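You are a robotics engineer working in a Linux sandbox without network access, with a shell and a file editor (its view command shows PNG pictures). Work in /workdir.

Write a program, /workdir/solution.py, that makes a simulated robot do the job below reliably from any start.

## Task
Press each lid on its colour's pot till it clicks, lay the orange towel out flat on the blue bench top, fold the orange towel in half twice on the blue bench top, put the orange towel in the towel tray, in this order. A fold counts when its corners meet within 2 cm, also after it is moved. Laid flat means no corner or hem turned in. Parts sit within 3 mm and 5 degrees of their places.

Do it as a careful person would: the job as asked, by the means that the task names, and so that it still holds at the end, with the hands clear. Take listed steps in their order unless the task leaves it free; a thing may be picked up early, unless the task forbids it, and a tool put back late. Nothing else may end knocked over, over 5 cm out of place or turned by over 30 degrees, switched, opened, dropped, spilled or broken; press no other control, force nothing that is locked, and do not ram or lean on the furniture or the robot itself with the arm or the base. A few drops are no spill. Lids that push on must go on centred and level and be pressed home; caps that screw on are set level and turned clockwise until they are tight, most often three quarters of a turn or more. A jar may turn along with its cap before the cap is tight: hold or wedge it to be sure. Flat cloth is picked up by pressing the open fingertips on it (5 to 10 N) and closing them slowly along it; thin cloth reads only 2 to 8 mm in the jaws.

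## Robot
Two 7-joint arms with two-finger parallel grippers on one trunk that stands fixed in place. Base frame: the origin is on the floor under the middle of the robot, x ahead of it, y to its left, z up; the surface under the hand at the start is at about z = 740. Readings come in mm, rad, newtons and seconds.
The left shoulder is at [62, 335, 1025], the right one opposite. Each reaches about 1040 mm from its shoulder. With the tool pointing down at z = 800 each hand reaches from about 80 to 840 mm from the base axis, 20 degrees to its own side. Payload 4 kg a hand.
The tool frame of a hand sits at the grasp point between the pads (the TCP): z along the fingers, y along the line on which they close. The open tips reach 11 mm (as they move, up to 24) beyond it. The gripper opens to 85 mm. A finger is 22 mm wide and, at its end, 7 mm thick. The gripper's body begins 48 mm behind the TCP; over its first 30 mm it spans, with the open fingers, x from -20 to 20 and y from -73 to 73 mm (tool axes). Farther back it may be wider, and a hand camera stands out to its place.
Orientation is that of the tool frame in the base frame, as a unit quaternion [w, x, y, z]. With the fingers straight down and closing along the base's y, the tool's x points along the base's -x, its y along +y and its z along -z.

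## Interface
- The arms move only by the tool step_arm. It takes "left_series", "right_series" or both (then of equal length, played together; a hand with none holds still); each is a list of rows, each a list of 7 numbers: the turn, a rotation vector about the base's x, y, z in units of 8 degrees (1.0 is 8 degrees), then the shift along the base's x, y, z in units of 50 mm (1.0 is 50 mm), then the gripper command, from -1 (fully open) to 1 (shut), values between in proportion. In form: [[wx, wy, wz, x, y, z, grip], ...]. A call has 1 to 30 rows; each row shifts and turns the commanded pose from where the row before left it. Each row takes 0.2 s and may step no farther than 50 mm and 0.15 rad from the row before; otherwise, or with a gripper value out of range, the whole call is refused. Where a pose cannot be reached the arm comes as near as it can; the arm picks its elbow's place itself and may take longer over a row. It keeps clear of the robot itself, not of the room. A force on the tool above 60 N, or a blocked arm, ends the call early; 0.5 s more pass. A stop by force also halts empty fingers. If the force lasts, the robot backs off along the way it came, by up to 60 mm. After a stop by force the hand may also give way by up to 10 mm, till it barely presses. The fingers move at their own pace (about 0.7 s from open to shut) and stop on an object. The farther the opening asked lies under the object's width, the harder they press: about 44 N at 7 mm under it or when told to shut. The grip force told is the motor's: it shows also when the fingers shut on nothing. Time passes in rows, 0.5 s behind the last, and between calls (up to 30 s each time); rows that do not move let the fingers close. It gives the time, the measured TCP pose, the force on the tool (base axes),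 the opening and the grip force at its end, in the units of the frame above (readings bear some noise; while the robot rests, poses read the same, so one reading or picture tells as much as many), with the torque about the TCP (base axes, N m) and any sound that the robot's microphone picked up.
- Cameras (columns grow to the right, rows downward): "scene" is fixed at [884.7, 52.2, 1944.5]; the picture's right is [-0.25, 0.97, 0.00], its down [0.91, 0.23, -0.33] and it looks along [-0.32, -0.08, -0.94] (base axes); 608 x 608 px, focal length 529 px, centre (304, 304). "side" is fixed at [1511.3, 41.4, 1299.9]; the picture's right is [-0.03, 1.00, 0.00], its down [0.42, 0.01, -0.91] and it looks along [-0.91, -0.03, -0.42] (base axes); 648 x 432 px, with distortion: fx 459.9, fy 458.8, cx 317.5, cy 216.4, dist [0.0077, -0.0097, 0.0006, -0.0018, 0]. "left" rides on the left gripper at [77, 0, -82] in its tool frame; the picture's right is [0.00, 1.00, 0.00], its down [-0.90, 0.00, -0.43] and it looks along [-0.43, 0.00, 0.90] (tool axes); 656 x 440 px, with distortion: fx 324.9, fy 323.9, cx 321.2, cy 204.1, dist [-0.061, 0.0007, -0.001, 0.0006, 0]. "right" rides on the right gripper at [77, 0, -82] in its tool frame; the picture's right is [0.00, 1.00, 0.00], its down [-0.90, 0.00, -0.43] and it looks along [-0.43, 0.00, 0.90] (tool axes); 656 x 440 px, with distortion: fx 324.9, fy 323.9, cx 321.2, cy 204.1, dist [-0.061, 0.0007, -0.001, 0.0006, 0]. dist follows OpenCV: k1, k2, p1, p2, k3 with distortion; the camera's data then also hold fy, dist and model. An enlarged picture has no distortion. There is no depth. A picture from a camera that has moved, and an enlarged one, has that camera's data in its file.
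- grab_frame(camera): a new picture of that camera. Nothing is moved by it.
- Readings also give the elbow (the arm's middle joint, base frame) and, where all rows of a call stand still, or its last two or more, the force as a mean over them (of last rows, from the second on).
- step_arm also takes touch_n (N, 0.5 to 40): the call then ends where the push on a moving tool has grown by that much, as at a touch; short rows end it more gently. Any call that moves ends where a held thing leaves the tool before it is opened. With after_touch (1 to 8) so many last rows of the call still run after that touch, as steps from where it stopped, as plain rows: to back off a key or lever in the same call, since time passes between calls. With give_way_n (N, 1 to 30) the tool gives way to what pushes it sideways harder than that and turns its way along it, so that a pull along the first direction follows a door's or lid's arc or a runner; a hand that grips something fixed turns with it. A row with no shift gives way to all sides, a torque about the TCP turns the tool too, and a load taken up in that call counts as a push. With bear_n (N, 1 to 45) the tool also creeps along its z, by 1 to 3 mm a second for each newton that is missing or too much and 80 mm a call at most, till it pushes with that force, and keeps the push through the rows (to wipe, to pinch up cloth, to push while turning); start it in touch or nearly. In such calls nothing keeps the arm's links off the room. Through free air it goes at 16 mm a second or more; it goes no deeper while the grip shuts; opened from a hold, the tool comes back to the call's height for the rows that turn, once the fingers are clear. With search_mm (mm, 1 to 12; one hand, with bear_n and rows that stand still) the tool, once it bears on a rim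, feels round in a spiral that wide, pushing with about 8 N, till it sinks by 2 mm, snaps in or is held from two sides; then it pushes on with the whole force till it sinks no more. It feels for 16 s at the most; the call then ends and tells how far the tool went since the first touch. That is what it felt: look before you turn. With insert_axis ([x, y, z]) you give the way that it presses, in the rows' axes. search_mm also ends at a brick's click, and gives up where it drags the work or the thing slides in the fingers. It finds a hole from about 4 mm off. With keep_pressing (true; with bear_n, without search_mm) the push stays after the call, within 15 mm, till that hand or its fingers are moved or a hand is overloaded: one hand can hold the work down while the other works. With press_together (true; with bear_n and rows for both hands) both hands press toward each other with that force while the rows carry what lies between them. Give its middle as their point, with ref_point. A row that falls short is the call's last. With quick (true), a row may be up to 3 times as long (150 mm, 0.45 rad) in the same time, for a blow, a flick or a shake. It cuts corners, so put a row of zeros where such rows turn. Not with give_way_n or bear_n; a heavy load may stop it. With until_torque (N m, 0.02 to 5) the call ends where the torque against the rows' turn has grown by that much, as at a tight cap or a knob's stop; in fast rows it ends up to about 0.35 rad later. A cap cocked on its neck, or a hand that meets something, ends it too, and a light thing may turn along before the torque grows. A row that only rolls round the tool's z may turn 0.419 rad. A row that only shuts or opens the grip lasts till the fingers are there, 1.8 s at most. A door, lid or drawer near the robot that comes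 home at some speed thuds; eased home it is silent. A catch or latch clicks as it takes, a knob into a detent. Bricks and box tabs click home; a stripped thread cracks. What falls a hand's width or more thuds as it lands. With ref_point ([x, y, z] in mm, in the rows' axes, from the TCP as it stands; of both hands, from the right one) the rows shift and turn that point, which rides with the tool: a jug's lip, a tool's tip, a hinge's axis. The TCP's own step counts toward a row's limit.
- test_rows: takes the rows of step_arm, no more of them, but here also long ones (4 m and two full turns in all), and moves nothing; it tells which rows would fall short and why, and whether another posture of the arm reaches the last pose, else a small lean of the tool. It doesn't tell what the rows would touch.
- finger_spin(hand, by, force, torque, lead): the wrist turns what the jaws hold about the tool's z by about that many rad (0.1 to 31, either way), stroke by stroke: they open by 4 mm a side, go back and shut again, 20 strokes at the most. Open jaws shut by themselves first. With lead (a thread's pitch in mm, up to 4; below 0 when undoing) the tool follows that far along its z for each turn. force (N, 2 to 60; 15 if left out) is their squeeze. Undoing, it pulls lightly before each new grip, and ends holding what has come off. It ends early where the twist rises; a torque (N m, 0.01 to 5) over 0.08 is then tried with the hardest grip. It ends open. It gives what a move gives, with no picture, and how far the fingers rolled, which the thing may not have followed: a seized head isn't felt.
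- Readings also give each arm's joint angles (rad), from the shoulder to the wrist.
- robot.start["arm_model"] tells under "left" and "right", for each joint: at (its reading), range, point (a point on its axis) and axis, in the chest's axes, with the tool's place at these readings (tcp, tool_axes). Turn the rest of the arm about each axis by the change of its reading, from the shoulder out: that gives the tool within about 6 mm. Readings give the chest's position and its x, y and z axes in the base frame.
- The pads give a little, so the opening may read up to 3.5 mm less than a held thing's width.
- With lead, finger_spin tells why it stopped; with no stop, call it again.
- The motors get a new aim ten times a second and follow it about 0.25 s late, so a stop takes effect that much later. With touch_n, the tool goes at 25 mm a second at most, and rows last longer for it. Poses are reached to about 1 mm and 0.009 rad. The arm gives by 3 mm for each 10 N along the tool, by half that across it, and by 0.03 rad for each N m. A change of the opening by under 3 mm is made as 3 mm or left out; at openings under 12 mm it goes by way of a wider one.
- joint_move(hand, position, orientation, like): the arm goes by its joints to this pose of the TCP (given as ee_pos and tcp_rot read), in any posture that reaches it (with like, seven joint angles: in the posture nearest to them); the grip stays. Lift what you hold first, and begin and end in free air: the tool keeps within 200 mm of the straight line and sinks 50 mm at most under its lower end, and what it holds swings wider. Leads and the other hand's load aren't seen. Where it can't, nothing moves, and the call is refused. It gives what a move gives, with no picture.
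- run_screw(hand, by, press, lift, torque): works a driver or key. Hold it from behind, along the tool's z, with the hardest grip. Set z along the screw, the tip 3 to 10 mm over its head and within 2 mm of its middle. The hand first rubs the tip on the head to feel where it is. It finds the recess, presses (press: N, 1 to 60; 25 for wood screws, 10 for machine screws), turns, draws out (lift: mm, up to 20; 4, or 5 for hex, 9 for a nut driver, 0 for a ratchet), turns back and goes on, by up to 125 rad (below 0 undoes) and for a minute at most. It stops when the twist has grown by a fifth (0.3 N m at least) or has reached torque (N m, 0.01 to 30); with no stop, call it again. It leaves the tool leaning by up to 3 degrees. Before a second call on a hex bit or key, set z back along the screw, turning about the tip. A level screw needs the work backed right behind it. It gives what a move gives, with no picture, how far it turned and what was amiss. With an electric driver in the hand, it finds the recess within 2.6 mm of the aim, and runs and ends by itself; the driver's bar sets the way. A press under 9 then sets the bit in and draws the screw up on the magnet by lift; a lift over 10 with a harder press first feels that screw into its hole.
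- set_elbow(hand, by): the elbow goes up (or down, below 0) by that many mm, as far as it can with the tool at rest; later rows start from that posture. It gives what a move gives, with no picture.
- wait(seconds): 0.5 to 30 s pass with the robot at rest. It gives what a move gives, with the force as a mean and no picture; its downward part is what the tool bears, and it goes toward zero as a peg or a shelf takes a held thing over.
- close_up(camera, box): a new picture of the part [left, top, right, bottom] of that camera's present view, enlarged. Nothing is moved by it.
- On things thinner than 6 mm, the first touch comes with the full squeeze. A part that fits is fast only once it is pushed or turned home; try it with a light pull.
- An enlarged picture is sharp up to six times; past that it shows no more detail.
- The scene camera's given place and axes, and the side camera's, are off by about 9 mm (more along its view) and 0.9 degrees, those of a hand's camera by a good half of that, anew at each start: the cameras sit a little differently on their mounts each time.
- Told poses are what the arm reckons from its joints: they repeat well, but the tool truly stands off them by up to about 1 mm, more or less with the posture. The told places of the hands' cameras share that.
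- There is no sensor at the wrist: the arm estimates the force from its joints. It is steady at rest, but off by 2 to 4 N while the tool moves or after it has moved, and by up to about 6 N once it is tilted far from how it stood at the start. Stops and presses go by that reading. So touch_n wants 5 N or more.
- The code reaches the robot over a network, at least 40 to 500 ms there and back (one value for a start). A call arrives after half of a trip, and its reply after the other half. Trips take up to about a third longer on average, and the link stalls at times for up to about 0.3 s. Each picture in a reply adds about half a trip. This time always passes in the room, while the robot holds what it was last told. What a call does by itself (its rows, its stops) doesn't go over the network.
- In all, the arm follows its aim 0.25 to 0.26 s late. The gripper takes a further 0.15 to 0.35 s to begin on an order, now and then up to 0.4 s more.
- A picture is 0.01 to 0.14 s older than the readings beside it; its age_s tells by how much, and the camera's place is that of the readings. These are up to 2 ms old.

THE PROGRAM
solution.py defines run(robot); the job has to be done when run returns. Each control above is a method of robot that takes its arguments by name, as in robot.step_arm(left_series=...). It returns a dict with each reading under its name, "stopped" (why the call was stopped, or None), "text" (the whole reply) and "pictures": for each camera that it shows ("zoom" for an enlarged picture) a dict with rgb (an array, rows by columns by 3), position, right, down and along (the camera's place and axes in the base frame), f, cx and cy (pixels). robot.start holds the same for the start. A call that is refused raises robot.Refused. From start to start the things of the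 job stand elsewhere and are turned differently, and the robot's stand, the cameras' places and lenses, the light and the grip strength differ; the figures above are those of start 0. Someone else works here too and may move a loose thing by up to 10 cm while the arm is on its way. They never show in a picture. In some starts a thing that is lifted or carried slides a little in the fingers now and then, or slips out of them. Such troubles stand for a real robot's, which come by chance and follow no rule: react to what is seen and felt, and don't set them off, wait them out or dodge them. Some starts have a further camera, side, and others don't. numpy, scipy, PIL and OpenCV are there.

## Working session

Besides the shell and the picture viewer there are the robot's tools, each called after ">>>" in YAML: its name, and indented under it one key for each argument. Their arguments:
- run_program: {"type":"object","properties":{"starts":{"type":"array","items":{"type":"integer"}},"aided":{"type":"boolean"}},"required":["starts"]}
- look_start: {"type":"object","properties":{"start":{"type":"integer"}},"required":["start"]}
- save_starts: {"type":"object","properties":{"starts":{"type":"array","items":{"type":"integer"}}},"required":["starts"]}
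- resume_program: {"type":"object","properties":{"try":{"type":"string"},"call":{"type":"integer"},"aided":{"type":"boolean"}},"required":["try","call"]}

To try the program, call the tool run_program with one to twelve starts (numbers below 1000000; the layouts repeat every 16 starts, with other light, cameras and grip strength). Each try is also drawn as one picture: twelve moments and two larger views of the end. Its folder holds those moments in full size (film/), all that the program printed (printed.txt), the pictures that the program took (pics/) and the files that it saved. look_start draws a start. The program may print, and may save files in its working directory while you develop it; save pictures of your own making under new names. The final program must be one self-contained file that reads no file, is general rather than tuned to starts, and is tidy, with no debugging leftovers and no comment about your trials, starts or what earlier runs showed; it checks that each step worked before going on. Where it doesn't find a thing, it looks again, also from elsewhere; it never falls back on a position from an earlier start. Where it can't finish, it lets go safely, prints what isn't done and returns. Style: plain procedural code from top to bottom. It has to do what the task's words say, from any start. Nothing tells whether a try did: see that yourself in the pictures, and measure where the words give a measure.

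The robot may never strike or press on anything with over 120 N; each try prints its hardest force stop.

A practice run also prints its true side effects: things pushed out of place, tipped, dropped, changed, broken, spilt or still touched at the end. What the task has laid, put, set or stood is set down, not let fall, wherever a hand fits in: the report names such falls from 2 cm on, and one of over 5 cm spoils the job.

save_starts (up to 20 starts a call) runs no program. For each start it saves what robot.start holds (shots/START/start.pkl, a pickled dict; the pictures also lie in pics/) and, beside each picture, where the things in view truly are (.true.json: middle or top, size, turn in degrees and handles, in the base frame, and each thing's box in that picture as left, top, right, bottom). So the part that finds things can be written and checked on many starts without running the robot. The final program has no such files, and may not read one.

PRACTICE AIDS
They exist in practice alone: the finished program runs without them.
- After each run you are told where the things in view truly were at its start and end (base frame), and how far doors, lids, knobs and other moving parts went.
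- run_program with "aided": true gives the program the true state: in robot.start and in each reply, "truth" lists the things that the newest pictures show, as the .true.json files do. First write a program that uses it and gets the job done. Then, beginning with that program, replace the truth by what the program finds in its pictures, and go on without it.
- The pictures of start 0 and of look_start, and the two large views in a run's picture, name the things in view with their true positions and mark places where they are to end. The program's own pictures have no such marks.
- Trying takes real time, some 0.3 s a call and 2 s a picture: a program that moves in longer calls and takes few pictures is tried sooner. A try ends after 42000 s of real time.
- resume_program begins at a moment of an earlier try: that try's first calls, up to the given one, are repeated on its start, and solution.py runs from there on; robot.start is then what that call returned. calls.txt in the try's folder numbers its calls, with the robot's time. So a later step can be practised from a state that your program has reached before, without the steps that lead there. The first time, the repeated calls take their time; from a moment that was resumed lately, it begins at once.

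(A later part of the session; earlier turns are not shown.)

```bash
cd /workdir && python3 dev/story.py '080_*' | cut -c1-260
```

```text
== 080_start112
161 t270 tray [635 304] -7 [301 237]
164 t276 strip 320.0 [-369 166]
   170 overview hems 125 209 sides 189 92 diag 107 287 top 807.0 open 0.31  [1, 3, 1, 1]
170 t283 ACTION 0 []
   179 t312 pinch r c3@24 flaw 0.5 w 2.4 lean 0 tw -177
184 t328 keeper right True 2.4 [0.5, 1.0, 3.0]
   192 t346 pinch l c1@48 flaw 0.5 w 2.4 lean 0 tw 133
   taut False 390 
   201 raise_elbow<lay_as_triangle<take_hem_by_ right hand out of reach, approached as far as the arm can: row 1
   204 peaks [('0.5', '-0.09', '332'), ('0.6', '0.97', '198'), ('0.8', '0.49', '399')]
   212 t387 pinch l c2@1 flaw 0.5 w 3.6 lean 0 tw 170
   taut True 212 
   225 overview hems 290 254 sides 354 339 diag 424 456 top 755.0 open 0.77  [6, 2, -87, -94]
      shape [489 -84] 1 [332.7 280.8] [7.8 18.3] [3.2 5.5 2.2 8] 1.9
225 t421 ACTION draw
   235 overview hems 285 257 sides 435 428 diag 498 520 top 755.0 open 0.97  [7, 2, 1, 2]
      shape [554 -98] 0 [430.4 284.8] [13.7 12] [5.9 9.5 3.5 6.1] 2.9
235 t448 ACTION draw
   245 overview hems 285 257 sides 434 427 diag 496 521 top 756.0 open 0.98  [7, 2, 1, 2]
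      shape [558 -98] -1 [430.3 285.5] [13.5 10.6] [6.1 11.5 3.8 5.5] 3.0
245 t474 ACTION smooth
245 t474 strokes -1 ['left']
   250 smoothed hems 287 263 sides 435 430 diag 505 520 top 755.0 open 0.97  [7, 2, 1, 2]
250 t489 strokes 1 ['left']
   255 smoothed hems 287 263 sides 435 430 diag 505 520 top 755.0 open 0.97  [7, 2, 1, 2]
   258 overview hems 287 263 sides 435 430 diag 505 520 top 755.0 open 0.97  [7, 2, 1, 2]
      shape [558 -98] 0 [428.7 284.5] [16.1 21.7] [7.4 1.3 3.9 6.4] 2.9
258 t507 ACTION 0 [[(([770, -247]), 0.4), (([777, 42]), 0.5)], [(([777, 42]), 0.5), (([770, -247]), 0.4)], [(([337, -23
   264 t528 pinch l c2@14 flaw  w 2.4 lean 8 tw -171
   264 t528 pinch r c3@24 flaw  w 2.4 lean 8 tw 180
   taut True 237 
   277 overview hems 292 278 sides 353 345 diag 446 455 top 751.0 open 0.8  [6, 2, -91, -96]
      shape [487 -92] -1 [334.1 288.9] [2.7 5.6] [1.5 0.5 0.1 5.6] 1.4
277 t562 ACTION draw
   287 overview hems 288 293 sides 434 434 diag 523 522 top 751.0 open 1.0  [7, 2, 1, 2]
      shape [555 -97] -1 [432.8 290.1] [7.4 2.5] [1.5 4 3.7 5.2] 1.4
287 t587 STAGE flat
   293 undisturbed [(0.937), (1.0)]
   297 t621 pinch l c2@197 flaw  w 2.4 lean 4 tw -180
   297 t621 pinch r c3@197 flaw  w 2.0 lean 4 tw 180
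   306 overview hems 295 294 sides 8 4 diag 298 291 top 754.0 open 0.51  [1, 1, 2, 5]
306 t646 STAGE fold1
      shape [465 -20] -90 [294.2 209.2] [0.8 0.6] [0.3 0.4 3.3 4.1] 1.4
   317 t668 pinch r c3@7 flaw  w 1.6 lean 11 tw 180
   317 t668 pinch l c0@177 flaw  w 2.4 lean 4 tw 82
   324 overview hems 295 289 sides 16 3 diag 297 287 top 756.0 open 0.51  [1, 1, 2, 15]
      shape [468 -26] 90 [290.3 209.1] [2.9 1.7] [3.5 5.7 3.1 1.2] 1.9
   330 t698 pinch r c0@6 flaw  w 2.8 lean 11 tw -180
   330 t698 pinch l c0@178 flaw  w 3.2 lean 5 tw 82
   337 overview hems 282 285 sides 19 3 diag 284 283 top 766.0 open 0.49  [1, 1, 2, 20]
      shape [470 -31] 86 [287.2 208.4] [2 8.1] [3.8 5.1 4.5 2.9] 1.9
   343 t728 pinch r c3@6 flaw  w 7.2 lean 11 tw -180
   343 t728 pinch l c3@170 flaw  w 2.8 lean 5 tw 82
   363 overview hems 185 16 sides 237 68 diag 252 54 top 797.0 open 0.29  [4, 1, 11, 15]
363 t763 STAGE fold2
366 t767 tray [636 306] -7 [301 240]
366 t767 LOST ['see_to_towel', 'put_in_tray']
   372 overview hems 185 16 sides 237 68 diag 252 54 top 797.0 open 0.29  [4, 1, 11, 15]
== 080_start113
169 t262 tray [538 429] -19 [301 241]
172 t266 strip 322.0 [-220 266]
   175 overview hems 88 218 sides 196 133 diag 142 270 top 797.0 open 0.26  [1, 22, 1, 1]
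175 t269 ACTION 0 []
   184 t292 pinch r c3@24 flaw 0.4 w 2.4 lean 0 tw 179
189 t308 keeper right True 2.4 [2.0, 1.4]
   198 t330 pinch l c1@57 flaw 1.2 w 3.3 lean 0 tw 139
   taut True 370 
   207 raise_elbow<lay_as_triangle<take_hem_by_ right hand out of reach, approached as far as the arm can: row 1
   210 peaks [('0.4', '-0.03', '333'), ('0.5', '0.99', '230'), ('1.5', '-0.89', '41')]
   218 t374 pinch l c2@23 flaw 0.5 w 2.4 lean 0 tw 179
   taut False 256 
   231 overview hems 288 291 sides 356 347 diag 449 462 top 754.0 open 0.79  [14, 1, -91, -93]
      shape [493 19] 1 [334.2 286.2] [3.5 3.3] [4.6 1 1.2 1.1] 1.3
231 t405 ACTION draw
   241 overview hems 284 297 sides 433 437 diag 519 527 top 754.0 open 1.0  [14, 1, 1, 2]
      shape [557 21] 0 [432.6 289.1] [4.6 9] [3 2.6 4 1.5] 1.2
241 t429 STAGE flat
   251 t452 pinch l c2@197 flaw  w 2.4 lean 4 tw -180
   251 t452 pinch r c3@197 flaw  w 2.4 lean 4 tw -180
   260 overview hems 293 298 sides 4 4 diag 295 296 top 753.0 open 0.51  [1, 1, 2, 2]
260 t474 STAGE fold1
      shape [468 25] 90 [293.9 209.4] [4.5 0.4] [2.9 3.5 0.9 0.6] 1.2
   271 t494 pinch r c3@11 flaw  w 2.4 lean 11 tw -180
   271 t494 pinch l c3@184 flaw  w 2.4 lean 4 tw 82
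   278 overview hems 297 282 sides 17 3 diag 298 281 top 755.0 open 0.5  [1, 1, 2, 2]
      shape [454 5] -84 [291.4 209.5] [1.9 0.9] [2.7 1.1 2.1 7.4] 1.2
   284 t520 pinch r c3@8 flaw  w 2.4 lean 11 tw -180
   284 t520 pinch l c0@180 flaw  w 2.4 lean 4 tw 82
   291 overview hems 295 277 sides 19 3 diag 296 276 top 757.0 open 0.51  [1, 0, 1, 3]
      shape [441 -16] -77 [290.5 210] [2.1 2.4] [2.5 1.3 2.3 7.5] 1.5
   297 t546 pinch r c3@9 flaw  w 2.4 lean 12 tw -180
   297 t546 pinch l c0@181 flaw  w 2.4 lean 4 tw 82
   304 overview hems 295 280 sides 16 3 diag 295 280 top 756.0 open 0.51  [1, -18, -19, 2]
      shape [433 -33] -71 [291.2 209.8] [4.6 0.2] [2.2 1 19.9 7.2] 1.4
   310 t572 pinch r c3@21 flaw  w 0.0 lean 12 tw -180
   310 t572 pinch l c3@182 flaw  w 2.1 lean 4 tw 82
   317 overview hems 295 285 sides 10 2 diag 295 285 top 758.0 open 0.5  [1, -12, -12, 3]
317 t584 LOST ['see_to_towel', 'fold_again']
   326 overview hems 295 285 sides 10 2 diag 295 285 top 758.0 open 0.5  [1, -12, -12, 3]
      shape [434 -38] -73 [289.7 208.2] [1.3 12.1] [6.5 1.3 12.7 2.2] 1.8
326 t600 ACTION 0 [[(([492, 132]), 0.2), (([571, -144]), 0.5)], [(([571, -144]), 0.5), (([492, 132]), 0.2)], [(([384, -
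   335 ease_up<pinch<take_corner stopped in row 6 (right hand): the held thing left the tool; the commanded pose is now the measured one
   335 t624 pinch r c1@171 flaw 0.2 w 0.0 lean 0 tw -2
   346 t645 pinch r c1@166 flaw 0.1 w 4.8 lean 1 tw 0
352 t664 keeper right False 3.9 []
   363 overview hems 187 198 sides 13 55 diag 203 185 top 802.0 open 0.19  [1, 1, 10, 1]
363 t688 ACTION 0 []
   372 t712 pinch r c0@27 flaw 1.3 w 3.6 lean 0 tw -156
377 t727 keeper right False 3.6 []
   389 overview hems 107 58 sides 27 138 diag 39 84 top 818.0 open 0.16  [8, 1, 3, 16]
      shape [542 -140] -65 [157.4 129.8] [58.8 25.8] [17.3 7.2 22.1 10.4] 6.3
== 080_start114
155 t211 tray [603 428] 11 [301 227]
158 t214 strip 322.0 [-219 281]
   164 overview hems 123 225 sides 200 90 diag 96 302 top 798.0 open 0.3  [1, 14, 4, 1]
164 t218 ACTION 0 [[(([512, 205]), 0.6), (([708, 71]), 2.0)]]
   170 t240 pinch l c3@21 flaw  w 2.6 lean 18 tw 180
   170 t240 pinch r c2@34 flaw  w 2.6 lean 18 tw -170
   taut True 218 
   183 overview hems 293 287 sides 344 336 diag 441 452 top 747.0 open 0.71  [1, 1, -135, -117]
      shape [470 7] -4 [302.4 286.8] [24.1 3.4] [2.6 1.6 15.2 2] 1.5
183 t271 ACTION draw
   193 overview hems 292 293 sides 434 431 diag 524 520 top 747.0 open 1.0  [1, 1, 7, 3]
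      shape [559 29] 1 [431.6 289.5] [1.4 10.1] [2.9 3.4 3.1 0.7] 1.4
193 t297 STAGE flat
   203 t319 pinch l c3@197 flaw  w 1.9 lean 4 tw 180
   203 t319 pinch r c2@196 flaw  w 2.6 lean 4 tw 180
   212 overview hems 294 295 sides 4 8 diag 298 291 top 750.0 open 0.5  [4, 1, 8, 6]
212 t341 STAGE fold1
      shape [467 31] -90 [294.8 209] [3.4 0.3] [0.8 1.1 2 2.5] 1.2
   222 t356 pinch r c2@4 flaw  w 1.6 lean 11 tw 180
   222 t356 pinch l c2@176 flaw  w 2.6 lean 4 tw 82
   229 overview hems 298 265 sides 4 35 diag 268 295 top 760.0 open 0.5  [4, 2, 19, 6]
      shape [459 21] -87 [291.5 208.4] [2.1 6.3] [2.6 3.5 2.5 4.8] 1.6
   235 t380 pinch r c1@9 flaw  w 1.9 lean 11 tw -180
   235 t380 pinch l c1@179 flaw  w 1.9 lean 4 tw 82
   242 overview hems 288 274 sides 4 13 diag 277 285 top 760.0 open 0.5  [4, 14, 15, 6]
      shape [454 19] -88 [289.1 208.6] [8.5 7.2] [2.7 3.8 2.4 5.5] 1.3
   248 t405 pinch r c1@6 flaw  w 2.9 lean 11 tw -180
   248 t405 pinch l c1@175 flaw  w 1.9 lean 4 tw 82
   255 overview hems 287 270 sides 4 14 diag 273 284 top 761.0 open 0.5  [4, 16, 16, 6]
      shape [454 14] -90 [288 207.9] [7.4 8.8] [2.1 3.7 2 3.4] 1.4
   261 t427 pinch r c1@8 flaw  w 2.6 lean 13 tw 180
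   261 t427 pinch l c1@175 flaw  w 1.9 lean 4 tw 82
   268 overview hems 287 278 sides 4 12 diag 281 284 top 762.0 open 0.5  [4, 14, 22, 6]
268 t439 LOST ['see_to_towel', 'fold_again']
   274 overview hems 287 278 sides 4 12 diag 281 284 top 762.0 open 0.5  [4, 14, 22, 6]
      shape [450 13] 89 [287.8 207.8] [8.9 9.5] [2 2.2 2.7 4.5] 1.4
274 t451 ACTION 0 [[(([556, 157]), 0.3), (([547, -138]), 0.3)], [(([547, -138]), 0.3), (([556, 157]), 0.3)], [(([350, -
   283 ease_up<pinch<take_corner stopped in row 6 (right hand): the held thing left the tool; the commanded pose is now the measured one
   283 t476 pinch r c3@176 flaw 0.2 w 0.0 lean 0 tw 0
   295 t501 pinch r c3@170 flaw 0.3 w 4.8 lean 0 tw -2
301 t519 keeper right False 4.5 []
   312 overview hems 217 219 sides 21 12 diag 215 221 top 786.0 open 0.23  [1, 6, 17, 1]
312 t541 ACTION 0 []
   321 t561 pinch r c2@26 flaw 0.3 w 2.6 lean 0 tw -177
326 t578 keeper right True 2.6 [1.5]
   334 t594 pinch l c0@43 flaw 1.5 w 3.8 lean 0 tw 90
   taut False 390 
   343 raise_elbow<lay_as_triangle<take_hem_by_ right hand out of reach, approached as far as the arm can: row 1
   346 peaks [('0.4', '-0.48', '325'), ('1.2', '0.84', '415'), ('1.5', '1.0', '386')]
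   354 overview hems 123 248 sides 176 339 diag 423 104 top 775.0 open 0.27  [15, 4, 4, 5]
354 t635 ACTION 0 []
   363 t660 pinch r c1@23 flaw 0.4 w 2.6 lean 8 tw 179
368 t674 keeper right True 2.6 [0.3, 2.0]
   376 t690 pinch l c3@37 flaw 0.3 w 1.9 lean 0 tw 133
   taut False 390 
   385 raise_elbow<lay_as_triangle<take_hem_by_ right hand out of reach, approached as far as the arm can: row 1
   388 peaks [('0.6', '0.98', '241'), ('0.8', '0.5', '416'), ('1.2', '-0.97', '20')]
   396 t726 pinch l c0@23 flaw 0.5 w 2.6 lean 0 tw 175
   taut False 258 
   409 overview hems 287 296 sides 356 363 diag 461 465 top 746.0 open 0.8  [-92, -94, 1, 1]
      shape [495 33] 0 [323.7 287.9] [0.5 13.4] [4.2 1.9 2.9 1.9] 1.4
409 t756 ACTION draw
   419 overview hems 294 291 sides 434 435 diag 523 524 top 747.0 open 1.0  [6, 7, 1, 1]
      shape [557 31] 0 [432.6 289.8] [0.9 4.1] [2.9 0.7 1.7 0.8] 1.3
419 t780 STAGE flat
   429 t807 pinch l c3@199 flaw  w 1.9 lean 4 tw 180
   429 t807 pinch r c2@199 flaw  w 2.6 lean 4 tw 180
   438 overview hems 294 297 sides 7 6 diag 298 293 top 752.0 open 0.5  [9, 7, 4, 2]
438 t828 STAGE fold1
      shape [468 32] -90 [294 215.4] [2.8 2.9] [0.5 3.1 1.4 1.4] 1.2
   448 t843 pinch r c2@2 flaw  w 2.9 lean 10 tw 180
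   448 t843 pinch l c2@180 flaw  w 2.6 lean 4 tw 82
   455 overview hems 288 289 sides 8 9 diag 289 288 top 760.0 open 0.5  [9, 20, 16, 2]
      shape [467 30] -90 [292.6 215.8] [1.5 0.6] [1.1 3 1.8 1.6] 1.2
   461 t866 pinch r c2@4 flaw  w 2.9 lean 10 tw -180
   461 t866 pinch l c2@178 flaw  w 2.6 lean 4 tw 82
   468 overview hems 284 286 sides 7 11 diag 287 284 top 764.0 open 0.51  [9, 24, 18, 2]
      shape [464 28] -90 [291.4 216] [2.8 1.1] [0.9 3.5 0.8 2.1] 1.2
   474 t892 pinch r c2@4 flaw  w 2.9 lean 10 tw 180
   474 t892 pinch l c2@180 flaw  w 2.6 lean 4 tw 82
   481 overview hems 285 288 sides 7 8 diag 289 285 top 761.0 open 0.5  [9, 21, 16, 2]
      shape [460 24] -89 [291.5 216.1] [3.9 1.1] [0.9 2.8 1.2 1.8] 1.4
   487 t917 pinch r c2@4 flaw  w 2.9 lean 10 tw 180
   487 t917 pinch l c2@183 flaw  w 2.6 lean 4 tw 82
   494 overview hems 285 285 sides 7 9 diag 286 284 top 764.0 open 0.5  [9, 24, 18, 2]
494 t928 LOST ['see_to_towel', 'fold_again']
   500 overview hems 285 285 sides 7 9 diag 286 284 top 764.0 open 0.5  [9, 24, 18, 2]
      shape [459 23] -89 [290.2 215] [6.5 3.5] [1 5.1 0.7 1.8] 1.4
== 080_start115
158 t294 tray [439 382] 11 [301 240]
161 t299 strip 221.0 [-220 236]
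   164 overview hems 87 182 sides 153 112 diag 111 235 top 792.0 open 0.25  [1, 8, 27, 1]
164 t302 ACTION 0 []
   174 t338 pinch r c3@15 flaw 0.7 w 2.5 lean 0 tw 13
180 t358 keeper right True 2.5 [1.6, 1.8, 1.6]
   188 t377 pinch l c1@19 flaw 1.6 w 5.9 lean 0 tw 90
   taut False 388 
   197 raise_elbow<lay_as_triangle<take_hem_by_ right hand out of reach, approached as far as the arm can: row 1
   200 peaks [('0.4', '-0.17', '310'), ('1.2', '-0.58', '183'), ('1.3', '1.0', '373')]
   208 overview hems 151 162 sides 307 259 diag 149 417 top 775.0 open 0.32  [1, 1, 1, 5]
208 t425 ACTION 0 []
   218 t458 pinch r c0@24 flaw 0.3 w 2.5 lean 0 tw 180
223 t475 keeper right True 2.5 [1.0, 1.5]
   231 t496 pinch l c2@59 flaw 0.9 w 2.5 lean 0 tw 128
   taut False 389 
   240 raise_elbow<lay_as_triangle<take_hem_by_ right hand out of reach, approached as far as the arm can: row 1
   243 peaks [('0.4', '1.0', '215'), ('1.5', '-1.0', '39'), ('1.6', '-0.3', '394')]
   252 t553 pinch l c1@23 flaw 0.3 w 2.5 lean 0 tw 177
   taut False 259 
   265 overview hems 288 287 sides 386 396 diag 488 482 top 751.0 open 0.9  [-46, -46, 1, 7]
      shape [410 16] 1 [380 284.8] [4.5 3.5] [3.8 0.5 1.3 1.8] 1.6
265 t588 ACTION draw
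   275 overview hems 293 279 sides 434 435 diag 524 517 top 753.0 open 0.99  [1, 2, 1, 7]
      shape [519 2] 2 [430.8 286.3] [0.8 9] [3.7 3.2 4.6 1.2] 1.5
275 t614 STAGE flat
   281 undisturbed [(0.963), (1.0)]
   285 t638 pinch l c2@200 flaw  w 2.5 lean 4 tw -180
   285 t638 pinch r c3@200 flaw  w 2.5 lean 4 tw -180
   294 overview hems 293 294 sides 11 12 diag 301 286 top 757.0 open 0.52  [1, 3, 1, 1]
294 t662 STAGE fold1
      shape [467 10] 89 [296.3 216.5] [10.5 0.1] [10.6 5.1 1.5 0.3] 1.3
   304 t682 pinch r c0@10 flaw  w 2.5 lean 10 tw -180
   304 t682 pinch l c3@186 flaw  w 1.9 lean 3 tw 82
   311 overview hems 270 299 sides 22 14 diag 280 288 top 757.0 open 0.5  [3, 4, 2, 1]
      shape [458 -3] -86 [291.7 214.2] [1.8 3.1] [0.1 1.5 10 10.4] 1.4
   317 t712 pinch r c3@6 flaw  w 9.6 lean 11 tw -180
   317 t712 pinch l c3@182 flaw  w 1.9 lean 4 tw 82
   340 overview hems 9 159 sides 225 90 diag 81 233 top 778.0 open 0.3  [1, 1, 5, 26]
340 t752 STAGE fold2
343 t759 tray [439 383] 11 [300 240]
343 t759 LOST ['see_to_towel', 'put_in_tray']
   349 overview hems 9 159 sides 225 90 diag 81 233 top 778.0 open 0.3  [1, 1, 5, 26]
== 080_start116
171 t303 tray [590 422] -20 [300 223]
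174 t307 tray [590 423] -20 [300 225]
177 t309 tray [593 429] -20 [300 239]
180 t314 strip 270.0 [-270 265]
   183 overview hems 88 176 sides 165 127 diag 107 248 top 799.0 open 0.28  [1, 16, 1, 1]
183 t318 ACTION 0 []
   192 t342 pinch r c3@20 flaw 0.9 w 2.4 lean 0 tw -165
197 t359 keeper right False 2.1 [1.2, 1.5, 1.2]
   205 t382 pinch l c0@29 flaw 1.0 w 2.4 lean 0 tw 19
< truncated lines 257-333 >
...] [12.1 4.8] [3.4 5.1 3.6 4.2] 2.8
231 t397 ACTION 0 [[(([304, -275]), 0.4), (([313, 14]), 0.4)], [(([313, 14]), 0.4), (([304, -275]), 0.4)]]
   237 t415 pinch l c2@25 flaw  w 2.4 lean 4 tw 174
   237 t415 pinch r c3@19 flaw  w 2.4 lean 4 tw -179
   taut False 258 
   250 overview hems 288 292 sides 394 385 diag 483 488 top 751.0 open 0.9  [11, 2, -53, -50]
      shape [406 -141] 1 [378.8 291] [8 3] [2.5 1.2 1.4 3.5] 1.6
250 t442 ACTION draw
   260 overview hems 285 295 sides 435 435 diag 523 523 top 753.0 open 1.0  [11, 1, 1, 2]
      shape [523 -140] 0 [432.7 292.3] [6 0.9] [3.8 3.5 1.9 3.7] 2.6
260 t467 ACTION smooth
260 t467 strokes -1 []
260 t467 strokes 1 []
   263 overview hems 285 295 sides 435 435 diag 523 523 top 753.0 open 1.0  [11, 1, 1, 2]
      shape [523 -140] 0 [432.6 292.2] [7 1.6] [3.8 3.4 2.5 3.4] 2.8
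263 t468 ACTION 1 [[(([309, 9]), 0.4), (([306, -284]), 0.6)], [(([306, -284]), 0.6), (([309, 9]), 0.4)]]
   269 t491 pinch l c2@23 flaw  w 2.4 lean 2 tw 179
   269 t491 pinch r c3@20 flaw  w 2.4 lean 2 tw -180
   taut False 258 
   282 overview hems 289 291 sides 394 388 diag 485 489 top 751.0 open 0.91  [11, 2, -49, -48]
      shape [407 -142] 0 [381.8 291.4] [4.1 3.4] [2.1 2.4 0.2 3.5] 1.6
282 t519 ACTION draw
   292 overview hems 284 295 sides 436 435 diag 523 523 top 752.0 open 1.0  [11, 2, 1, 3]
      shape [522 -140] 0 [433.5 291.8] [7 0.9] [3.3 3.8 2.5 3.4] 2.6
292 t544 ACTION smooth
292 t544 strokes -1 []
292 t544 strokes 1 []
   295 overview hems 284 295 sides 436 435 diag 523 523 top 752.0 open 1.0  [11, 2, 1, 3]
      shape [522 -140] 0 [433.5 291.8] [7.1 1] [3.4 3.8 3.2 3.4] 2.6
295 t546 ACTION 2 [[(([310, 9]), 0.4), (([306, -284]), 0.5)], [(([306, -284]), 0.5), (([310, 9]), 0.4)]]
   301 t572 pinch l c2@23 flaw  w 2.4 lean 2 tw 177
   301 t572 pinch r c3@21 flaw  w 2.4 lean 2 tw -179
   taut False 258 
   314 overview hems 289 292 sides 394 388 diag 486 488 top 751.0 open 0.91  [11, 2, -49, -49]
      shape [407 -142] 0 [381.6 291.6] [3.3 3.4] [2.9 2.1 0.3 3.4] 1.6
314 t600 ACTION draw
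   324 overview hems 284 296 sides 435 435 diag 523 523 top 752.0 open 1.0  [11, 2, 1, 2]
      shape [523 -140] -1 [433.7 291.4] [8.5 2.8] [3.6 3.8 3.4 3.2] 2.6
324 t625 ACTION smooth
324 t625 strokes -1 []
324 t625 strokes 1 []
   327 overview hems 284 296 sides 435 435 diag 523 523 top 752.0 open 1.0  [11, 2, 1, 2]
      shape [524 -140] -1 [433.8 291.4] [8.4 1.8] [3.9 3.5 2.6 3.5] 2.5
327 t627 ACTION 3 [[(([311, 10]), 0.4), (([306, -283]), 0.5)], [(([306, -283]), 0.5), (([311, 10]), 0.4)]]
   336 t651 pinch l c0@35 flaw 0.3 w 2.4 lean 34 tw -37
342 t673 keeper left True 2.4 [0.5, 0.2]
   350 t691 pinch r c2@69 flaw 0.5 w 3.5 lean 0 tw -136
   taut True 302 
   361 raise_elbow<lay_as_triangle<take_hem_by_ left hand out of reach, approached as far as the arm can: row 1
   364 peaks [('0.3', '1.0', '236'), ('1.5', '-0.88', '33'), ('1.7', '0.57', '391')]
   372 t741 pinch r c1@21 flaw 0.3 w 2.4 lean 0 tw 178
   taut False 257 
   386 overview hems 263 293 sides 374 389 diag 479 463 top 757.0 open 0.82  [-73, -60, 1, 1]
      shape [397 -147] 4 [358.8 280.6] [33.3 25.7] [1.9 3.2 4.3 7.2] 1.2
386 t779 ACTION draw
   396 overview hems 288 292 sides 429 435 diag 525 516 top 749.0 open 0.98  [1, 3, 1, 1]
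      shape [524 -135] -1 [429.1 289.3] [7.7 1.4] [0.7 1.4 2.9 3.7] 1.3
396 t806 STAGE flat
   406 t829 pinch l c3@198 flaw  w 2.4 lean 4 tw 180
   406 t829 pinch r c2@201 flaw  w 2.4 lean 4 tw -180
   415 overview hems 292 296 sides 5 10 diag 300 288 top 752.0 open 0.51  [4, 8, 8, 1]
415 t851 STAGE fold1
      shape [467 -79] 89 [294 215.7] [5.5 1.8] [2.1 4.9 1.3 0.7] 1.3
   425 t867 pinch r c2@5 flaw  w 2.4 lean 9 tw 180
   425 t867 pinch l c2@186 flaw  w 2.4 lean 11 tw 82
   432 overview hems 280 282 sides 6 9 diag 287 276 top 763.0 open 0.5  [4, 21, 23, 1]
      shape [453 -104] -83 [291.2 213.9] [2.7 3.4] [2.4 2.4 1.3 2.8] 1.5
   438 t890 pinch r c2@10 flaw  w 3.2 lean 10 tw 180
   438 t890 pinch l c2@186 flaw  w 1.9 lean 11 tw 82
   445 overview hems 276 281 sides 5 16 diag 286 271 top 755.0 open 0.5  [3, 15, 2, 1]
      shape [454 -109] -85 [290.7 211.5] [3.4 13.4] [5.9 3.6 1.6 9] 2.2
   451 t913 pinch r c1@14 flaw  w 3.2 lean 10 tw 180
   451 t913 pinch l c1@182 flaw  w 2.4 lean 11 tw 82
   458 overview hems 276 277 sides 5 16 diag 282 271 top 758.0 open 0.49  [3, 17, 2, 1]
      shape [452 -109] -86 [288.6 211.5] [20.8 12.8] [10 2.8 2.5 1.6] 3.8
   464 t935 pinch r c1@7 flaw  w 3.2 lean 11 tw -180
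   464 t935 pinch l c1@175 flaw  w 2.4 lean 12 tw 82
   471 overview hems 277 274 sides 5 22 diag 279 272 top 765.0 open 0.48  [3, 23, 1, 1]
471 t946 LOST ['see_to_towel', 'fold_again']
   477 overview hems 277 274 sides 5 22 diag 279 272 top 765.0 open 0.48  [3, 23, 1, 1]
      shape [453 -113] -88 [287.8 211.5] [21.4 15.6] [6.9 3.6 2.6 5.9] 2.6
== 080_start122
153 t245 tray [671 256] 0 [300 239]
156 t249 strip 370.0 [-321 135]
   159 overview hems 86 184 sides 160 127 diag 91 245 top 795.0 open 0.28  [1, 18, 1, 1]
159 t252 ACTION 0 [[(([475, 33]), 0.6), (([689, -42]), 0.9)], [(([689, -42]), 0.9), (([475, 33]), 0.6)]]
   166 t279 pinch l c3@24 flaw  w 2.3 lean 24 tw -173
   166 t279 pinch r c2@29 flaw  w 2.3 lean 2 tw -172
   taut True 193 
   179 overview hems 121 262 sides 380 365 diag 422 397 top 773.0 open 0.54  [1, 30, -101, -79]
179 t311 ACTION 1 []
   189 t341 pinch r c0@25 flaw 0.3 w 2.3 lean 0 tw -5
195 t359 keeper right True 2.3 [0.9, 1.1]
   203 t385 pinch l c2@13 flaw 0.7 w 4.9 lean 0 tw 136
   taut False 388 
   212 raise_elbow<lay_as_triangle<take_hem_by_ right hand out of reach, approached as far as the arm can: row 1
   215 peaks [('0.4', '1.0', '227'), ('1.6', '-0.43', '376'), ('1.6', '0.36', '398')]
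   224 t434 pinch l c1@22 flaw 0.4 w 2.3 lean 6 tw -179
   taut False 258 
   237 overview hems 279 247 sides 332 344 diag 446 409 top 765.0 open 0.77  [-90, -104, 25, 20]
      shape [538 -88] 4 [322.5 283.3] [7 6.4] [17.5 0.5 1.2 20.3] 1.4
237 t467 ACTION draw
   247 overview hems 293 246 sides 411 416 diag 504 482 top 763.0 open 0.98  [1, 3, 23, 20]
      shape [604 -100] 2 [430 286.7] [1.9 12.8] [10.2 1.4 7.1 19.9] 1.3
247 t492 ACTION draw
   257 overview hems 293 245 sides 408 415 diag 502 480 top 764.0 open 0.98  [1, 2, 24, 20]
      shape [608 -99] 2 [427.5 287.2] [2.5 11.5] [11 1.8 7.4 19.8] 1.3
257 t518 ACTION smooth
257 t518 strokes -1 ['right']
   263 smoothed hems 292 245 sides 409 415 diag 502 480 top 764.0 open 0.98  [1, 2, 24, 20]
263 t534 strokes 1 ['left', 'right']
   269 withdraw<smooth_out<smooth_corners stopped in row 3 (left hand): the held thing left the tool; the commanded pose is now the measured one
   269 smoothed hems 292 271 sides 424 425 diag 517 502 top 764.0 open 0.99  [1, 3, 20, 24]
   273 overview hems 292 271 sides 424 425 diag 517 502 top 764.0 open 0.99  [1, 3, 20, 24]
      shape [609 -99] 2 [428.6 286.7] [0.7 11.3] [1.8 1.6 6.9 1.9] 1.3
273 t559 STAGE flat
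   284 t591 pinch l c2@194 flaw  w 2.3 lean 4 tw 180
   284 t591 pinch r c3@188 flaw  w 2.3 lean 4 tw -180
   293 overview hems 295 294 sides 9 9 diag 303 286 top 751.0 open 0.51  [1, 4, 1, 1]
293 t614 STAGE fold1
      shape [509 -34] -89 [295 215.9] [12.3 0.6] [0.5 1.1 4.3 6] 1.8
   303 t631 pinch r c0@10 flaw  w 2.3 lean 9 tw -180
   303 t631 pinch l c0@191 flaw  w 2.0 lean 11 tw 82
   310 overview hems 281 297 sides 9 9 diag 290 288 top 756.0 open 0.5  [6, 3, 1, 1]
      shape [499 -55] -86 [290.6 215.1] [3 7.1] [6.5 1.4 5.1 5.1] 2.6
   316 t656 pinch r c3@12 flaw  w 4.3 lean 10 tw 180
   316 t656 pinch l c3@188 flaw  w 1.6 lean 13 tw 82
   336 overview hems 13 51 sides 20 29 diag 32 30 top 763.0 open 0.28  [8, 1, 15, 4]
336 t688 STAGE fold2
339 t692 tray [670 254] 0 [299 239]
      shape [464 -94] 25 [212.9 152.7] [11.5 16.7] [0.2 1.4 5.4 0.4] 2.0
   346 t706 pinch l c3@191 flaw  w 8.8 lean 6 tw 90
   354 overview hems 22 50 sides 14 27 diag 37 32 top 771.0 open 0.27  [16, 7, 21, 8]
      shape [683 259] 11 [212.7 156.2] [3.2 17.6] [1.1 0.3 13.5 1.6] 2.2
354 t722 STAGE tray
== 080_start124
148 t215 tray [665 262] -5 [301 240]
151 t221 strip 370.0 [-321 128]
   157 overview hems 91 192 sides 163 112 diag 112 246 top 800.0 open 0.24  [1, 18, 1, 1]
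157 t225 ACTION 0 []
   166 t251 pinch r c3@26 flaw 0.6 w 2.2 lean 0 tw -172
171 t268 keeper right True 2.2 [0.4, 1.5]
   179 t284 pinch l c1@72 flaw 0.4 w 1.1 lean 0 tw 133
   taut False 389 
   188 raise_elbow<lay_as_triangle<take_hem_by_ right hand out of reach, approached as far as the arm can: row 1
   191 peaks [('0.5', '0.04', '335'), ('0.6', '0.98', '224'), ('0.7', '0.46', '406')]
   199 t327 pinch l c2@22 flaw 0.5 w 2.2 lean 6 tw -177
   taut False 256 
   212 overview hems 293 287 sides 353 349 diag 449 461 top 754.0 open 0.79  [14, 1, -90, -93]
      shape [540 -97] 1 [332 284.9] [1.7 8.1] [5.5 2 3.2 3.5] 1.5
212 t358 ACTION draw
   222 overview hems 287 293 sides 430 433 diag 515 525 top 755.0 open 1.0  [15, 1, 1, 2]
      shape [604 -98] 1 [431.8 287.1] [1.2 4.7] [2.8 5.9 3.3 0.5] 1.5
222 t383 STAGE flat
   232 t407 pinch l c2@195 flaw  w 2.2 lean 4 tw -180
   232 t407 pinch r c3@197 flaw  w 2.2 lean 4 tw 180
   241 overview hems 297 294 sides 3 3 diag 295 296 top 748.0 open 0.51  [1, 1, 3, 4]
241 t430 STAGE fold1
      shape [504 -40] -89 [290.8 208.1] [4.6 0.1] [1.1 1.1 6.1 3.2] 1.3
   254 t455 pinch r c3@12 flaw  w 5.5 lean 10 tw -180
   254 t455 pinch l c3@184 flaw  w 3.0 lean 11 tw 82
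   274 overview hems 5 8 sides 2 8 diag 6 6 top 762.0 open 0.26  [3, 1, 1, 5]
274 t486 STAGE fold2
277 t490 tray [665 262] -5 [301 240]
      shape [510 -74] 7 [207.9 141.8] [2.2 7.1] [0.7 1.3 3.7 1.6] 4.0
   280 undisturbed [(0.96)]
   286 t509 pinch l c0@198 flaw  w 5.5 lean 6 tw 90
   294 overview hems 15 12 sides 3 8 diag 9 16 top 778.0 open 0.25  [11, 8, 5, 14]
      shape [696 267] 8 [211.3 147] [4.5 8.3] [1.5 1.4 10.7 0.7] 1.6
294 t524 STAGE tray
== 080_start125
192 t300 tray [573 151] 4 [300 240]
195 t304 strip 371.0 [-422 21]
   203 overview hems 92 205 sides 159 99 diag 100 246 top 799.0 open 0.27  [1, 27, 1, 1]
203 t324 ACTION 0 []
   212 t347 pinch l c2@36 flaw 1.4 w 2.9 lean 18 tw -19
217 t363 keeper left False 2.3 [1.2, 1.8, 1.0]
   225 t382 pinch r c0@28 flaw 1.1 w 2.3 lean 0 tw 158
   taut False 390 
   234 raise_elbow<lay_as_triangle<take_hem_by_ left hand out of reach, approached as far as the arm can: row 1
   237 peaks [('0.5', '-0.02', '358'), ('0.5', '1.0', '204'), ('0.9', '0.65', '441')]
   246 t429 pinch r c3@24 flaw 0.4 w 2.3 lean 0 tw -178
   taut True 227 
   259 overview hems 292 281 sides 357 343 diag 448 456 top 752.0 open 0.79  [1, 2, -106, -92]
      shape [536 -188] 3 [329.4 286.6] [19.6 10.1] [2.1 1.9 2.8 5.6] 1.3
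259 t463 ACTION draw
   269 overview hems 283 294 sides 434 436 diag 524 520 top 749.0 open 0.99  [1, 2, 1, 3]
      shape [605 -196] -1 [430.7 289.7] [5.8 6] [3.3 2.7 2.9 5.4] 1.2
269 t488 STAGE flat
   280 t516 pinch l c2@199 flaw  w 2.3 lean 4 tw 180
   280 t516 pinch r c3@195 flaw  w 2.3 lean 4 tw 180
   289 overview hems 296 295 sides 7 6 diag 301 290 top 751.0 open 0.51  [4, 1, 3, 7]
289 t539 STAGE fold1
      shape [508 -145] 89 [294.8 208.3] [2.3 1] [1.4 2.3 1 0.5] 1.4
   300 t563 pinch r c3@14 flaw  w 7.2 lean 8 tw -180
   300 t563 pinch l c3@186 flaw  w 2.0 lean 28 tw 82
   320 overview hems 22 16 sides 9 20 diag 7 22 top 774.0 open 0.27  [4, 4, 1, 10]
320 t595 STAGE fold2
324 t605 tray [572 151] 4 [301 240]
      shape [499 -182] 17 [213 152.9] [13.7 9.7] [0.8 0.7 12 3.6] 2.1
   331 t618 pinch l c3@196 flaw  w 9.2 lean 6 tw 90
   339 overview hems 31 22 sides 10 19 diag 18 29 top 779.0 open 0.26  [12, 9, 5, 16]
      shape [589 160] 12 [208 154.6] [10 19.7] [2.5 0.8 16 2.4] 2.4
339 t632 LOST ['see_to_towel', 'put_in_tray']
   352 overview hems 31 22 sides 10 19 diag 18 29 top 779.0 open 0.26  [12, 9, 5, 16]
      shape [589 159] 13 [206.4 152.7] [18.7 19.5] [0.7 0.9 16.1 2.8] 1.8
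352 t658 ACTION 0 []
   361 ease_up<pinch<take_corner stopped in row 6 (right hand): the held thing left the tool; the commanded pose is now the measured one
   361 t681 pinch r c3@195 flaw 0.5 w 0.0 lean 26 tw -155
   373 t711 pinch r c3@184 flaw 1.0 w 2.9 lean 26 tw -154
379 t729 keeper right True 2.3 []
   389 overview hems 6 57 sides 67 39 diag 41 71 top 805.0 open 0.14  [2, 1, 1, 1]
389 t745 ACTION 0 []
   397 t764 pinch r c1@34 flaw 1.3 w 3.6 lean 0 tw 166
403 t784 keeper right False 3.2 []
   413 overview hems 169 110 sides 39 31 diag 147 131 top 809.0 open 0.14  [50, 11, 1, 48]
== 080_start126
153 t224 tray [571 273] -13 [301 228]
156 t229 strip 270.0 [-371 123]
   164 overview hems 122 195 sides 207 81 diag 93 275 top 797.0 open 0.29  [1, 1, 1, 1]
164 t250 ACTION 0 []
   174 t279 pinch r c1@21 flaw 0.5 w 2.3 lean 0 tw -7
179 t296 keeper right True 2.3 [0.7, 2.4]
   188 t318 pinch l c3@70 flaw 0.5 w 2.0 lean 0 tw 134
   taut True 348 
   197 raise_elbow<lay_as_triangle<take_hem_by_ right hand out of reach, approached as far as the arm can: row 1
   200 peaks [('1.5', '-0.9', '26'), ('1.5', '0.89', '351'), ('1.6', '0.21', '358')]
   207 overview hems 240 159 sides 201 278 diag 47 376 top 777.0 open 0.45  [9, 1, 6, 1]
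207 t357 ACTION 0 []
   216 t379 pinch r c3@63 flaw 0.8 w 3.2 lean 0 tw 9
222 t399 keeper right False 3.2 [1.5, 2.1, 2.9]
   230 t417 pinch l c1@20 flaw 1.8 w 2.0 lean 0 tw 90
   taut True 359 
   239 raise_elbow<lay_as_triangle<take_hem_by_ right hand out of reach, approached as far as the arm can: row 1
   242 peaks [('0.5', '0.97', '211'), ('1.4', '0.54', '334'), ('2.0', '-0.41', '307')]
   251 t463 pinch l c2@22 flaw 0.4 w 2.3 lean 0 tw 179
   taut False 257 
   267 overview hems 204 273 sides 249 313 diag 312 383 top 781.0 open 0.34  [1, 11, -249, -227]
      shape [354 -152] 82 [214.1 178.3] [44.7 44.5] [3.8 2.5 7.5 23.2] 5.4
267 t502 ACTION 0 []
   275 t518 pinch r c1@22 flaw 1.0 w 2.3 lean 0 tw 5
281 t537 keeper right False 2.3 [0.6, 0.8, 1.1]
   291 overview hems 114 141 sides 176 163 diag 73 285 top 789.0 open 0.28  [2, 36, 1, 1]
291 t556 ACTION 0 []
   300 t581 pinch r c1@31 flaw 0.9 w 2.9 lean 0 tw -10
305 t596 keeper right False 2.9 []
   315 overview hems 47 34 sides 43 70 diag 36 61 top 799.0 open 0.17  [28, 46, 20, 1]
315 t615 ACTION 0 []
   323 t632 pinch r c2@8 flaw 0.9 w 3.6 lean 0 tw -166
328 t648 keeper right False 3.6 []
   338 overview hems 99 86 sides 117 106 diag 42 162 top 802.0 open 0.15  [38, 1, 45, 1]
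      shape [476 -282] 60 [164.6 136.7] [10.9 27.6] [2 24.9 6.5 31.7] 6.7
338 t664 ACTION 0 []
   348 t692 pinch l c3@30 flaw 0.5 w 1.6 lean 8 tw -170
353 t707 keeper left True 1.6 [1.2, 1.8]
   361 t727 pinch r c1@36 flaw 1.1 w 2.0 lean 0 tw -56
   taut True 346 
   370 raise_elbow<lay_as_triangle<take_hem_by_ left hand out of reach, approached as far as the arm can: row 1
   373 peaks [('1.5', '-0.5', '253'), ('1.7', '0.31', '358'), ('2.1', '0.11', '56')]
   381 overview hems 235 273 sides 290 223 diag 25 409 top 771.0 open 0.52  [3, 1, 5, 4]
== 080_start127
```

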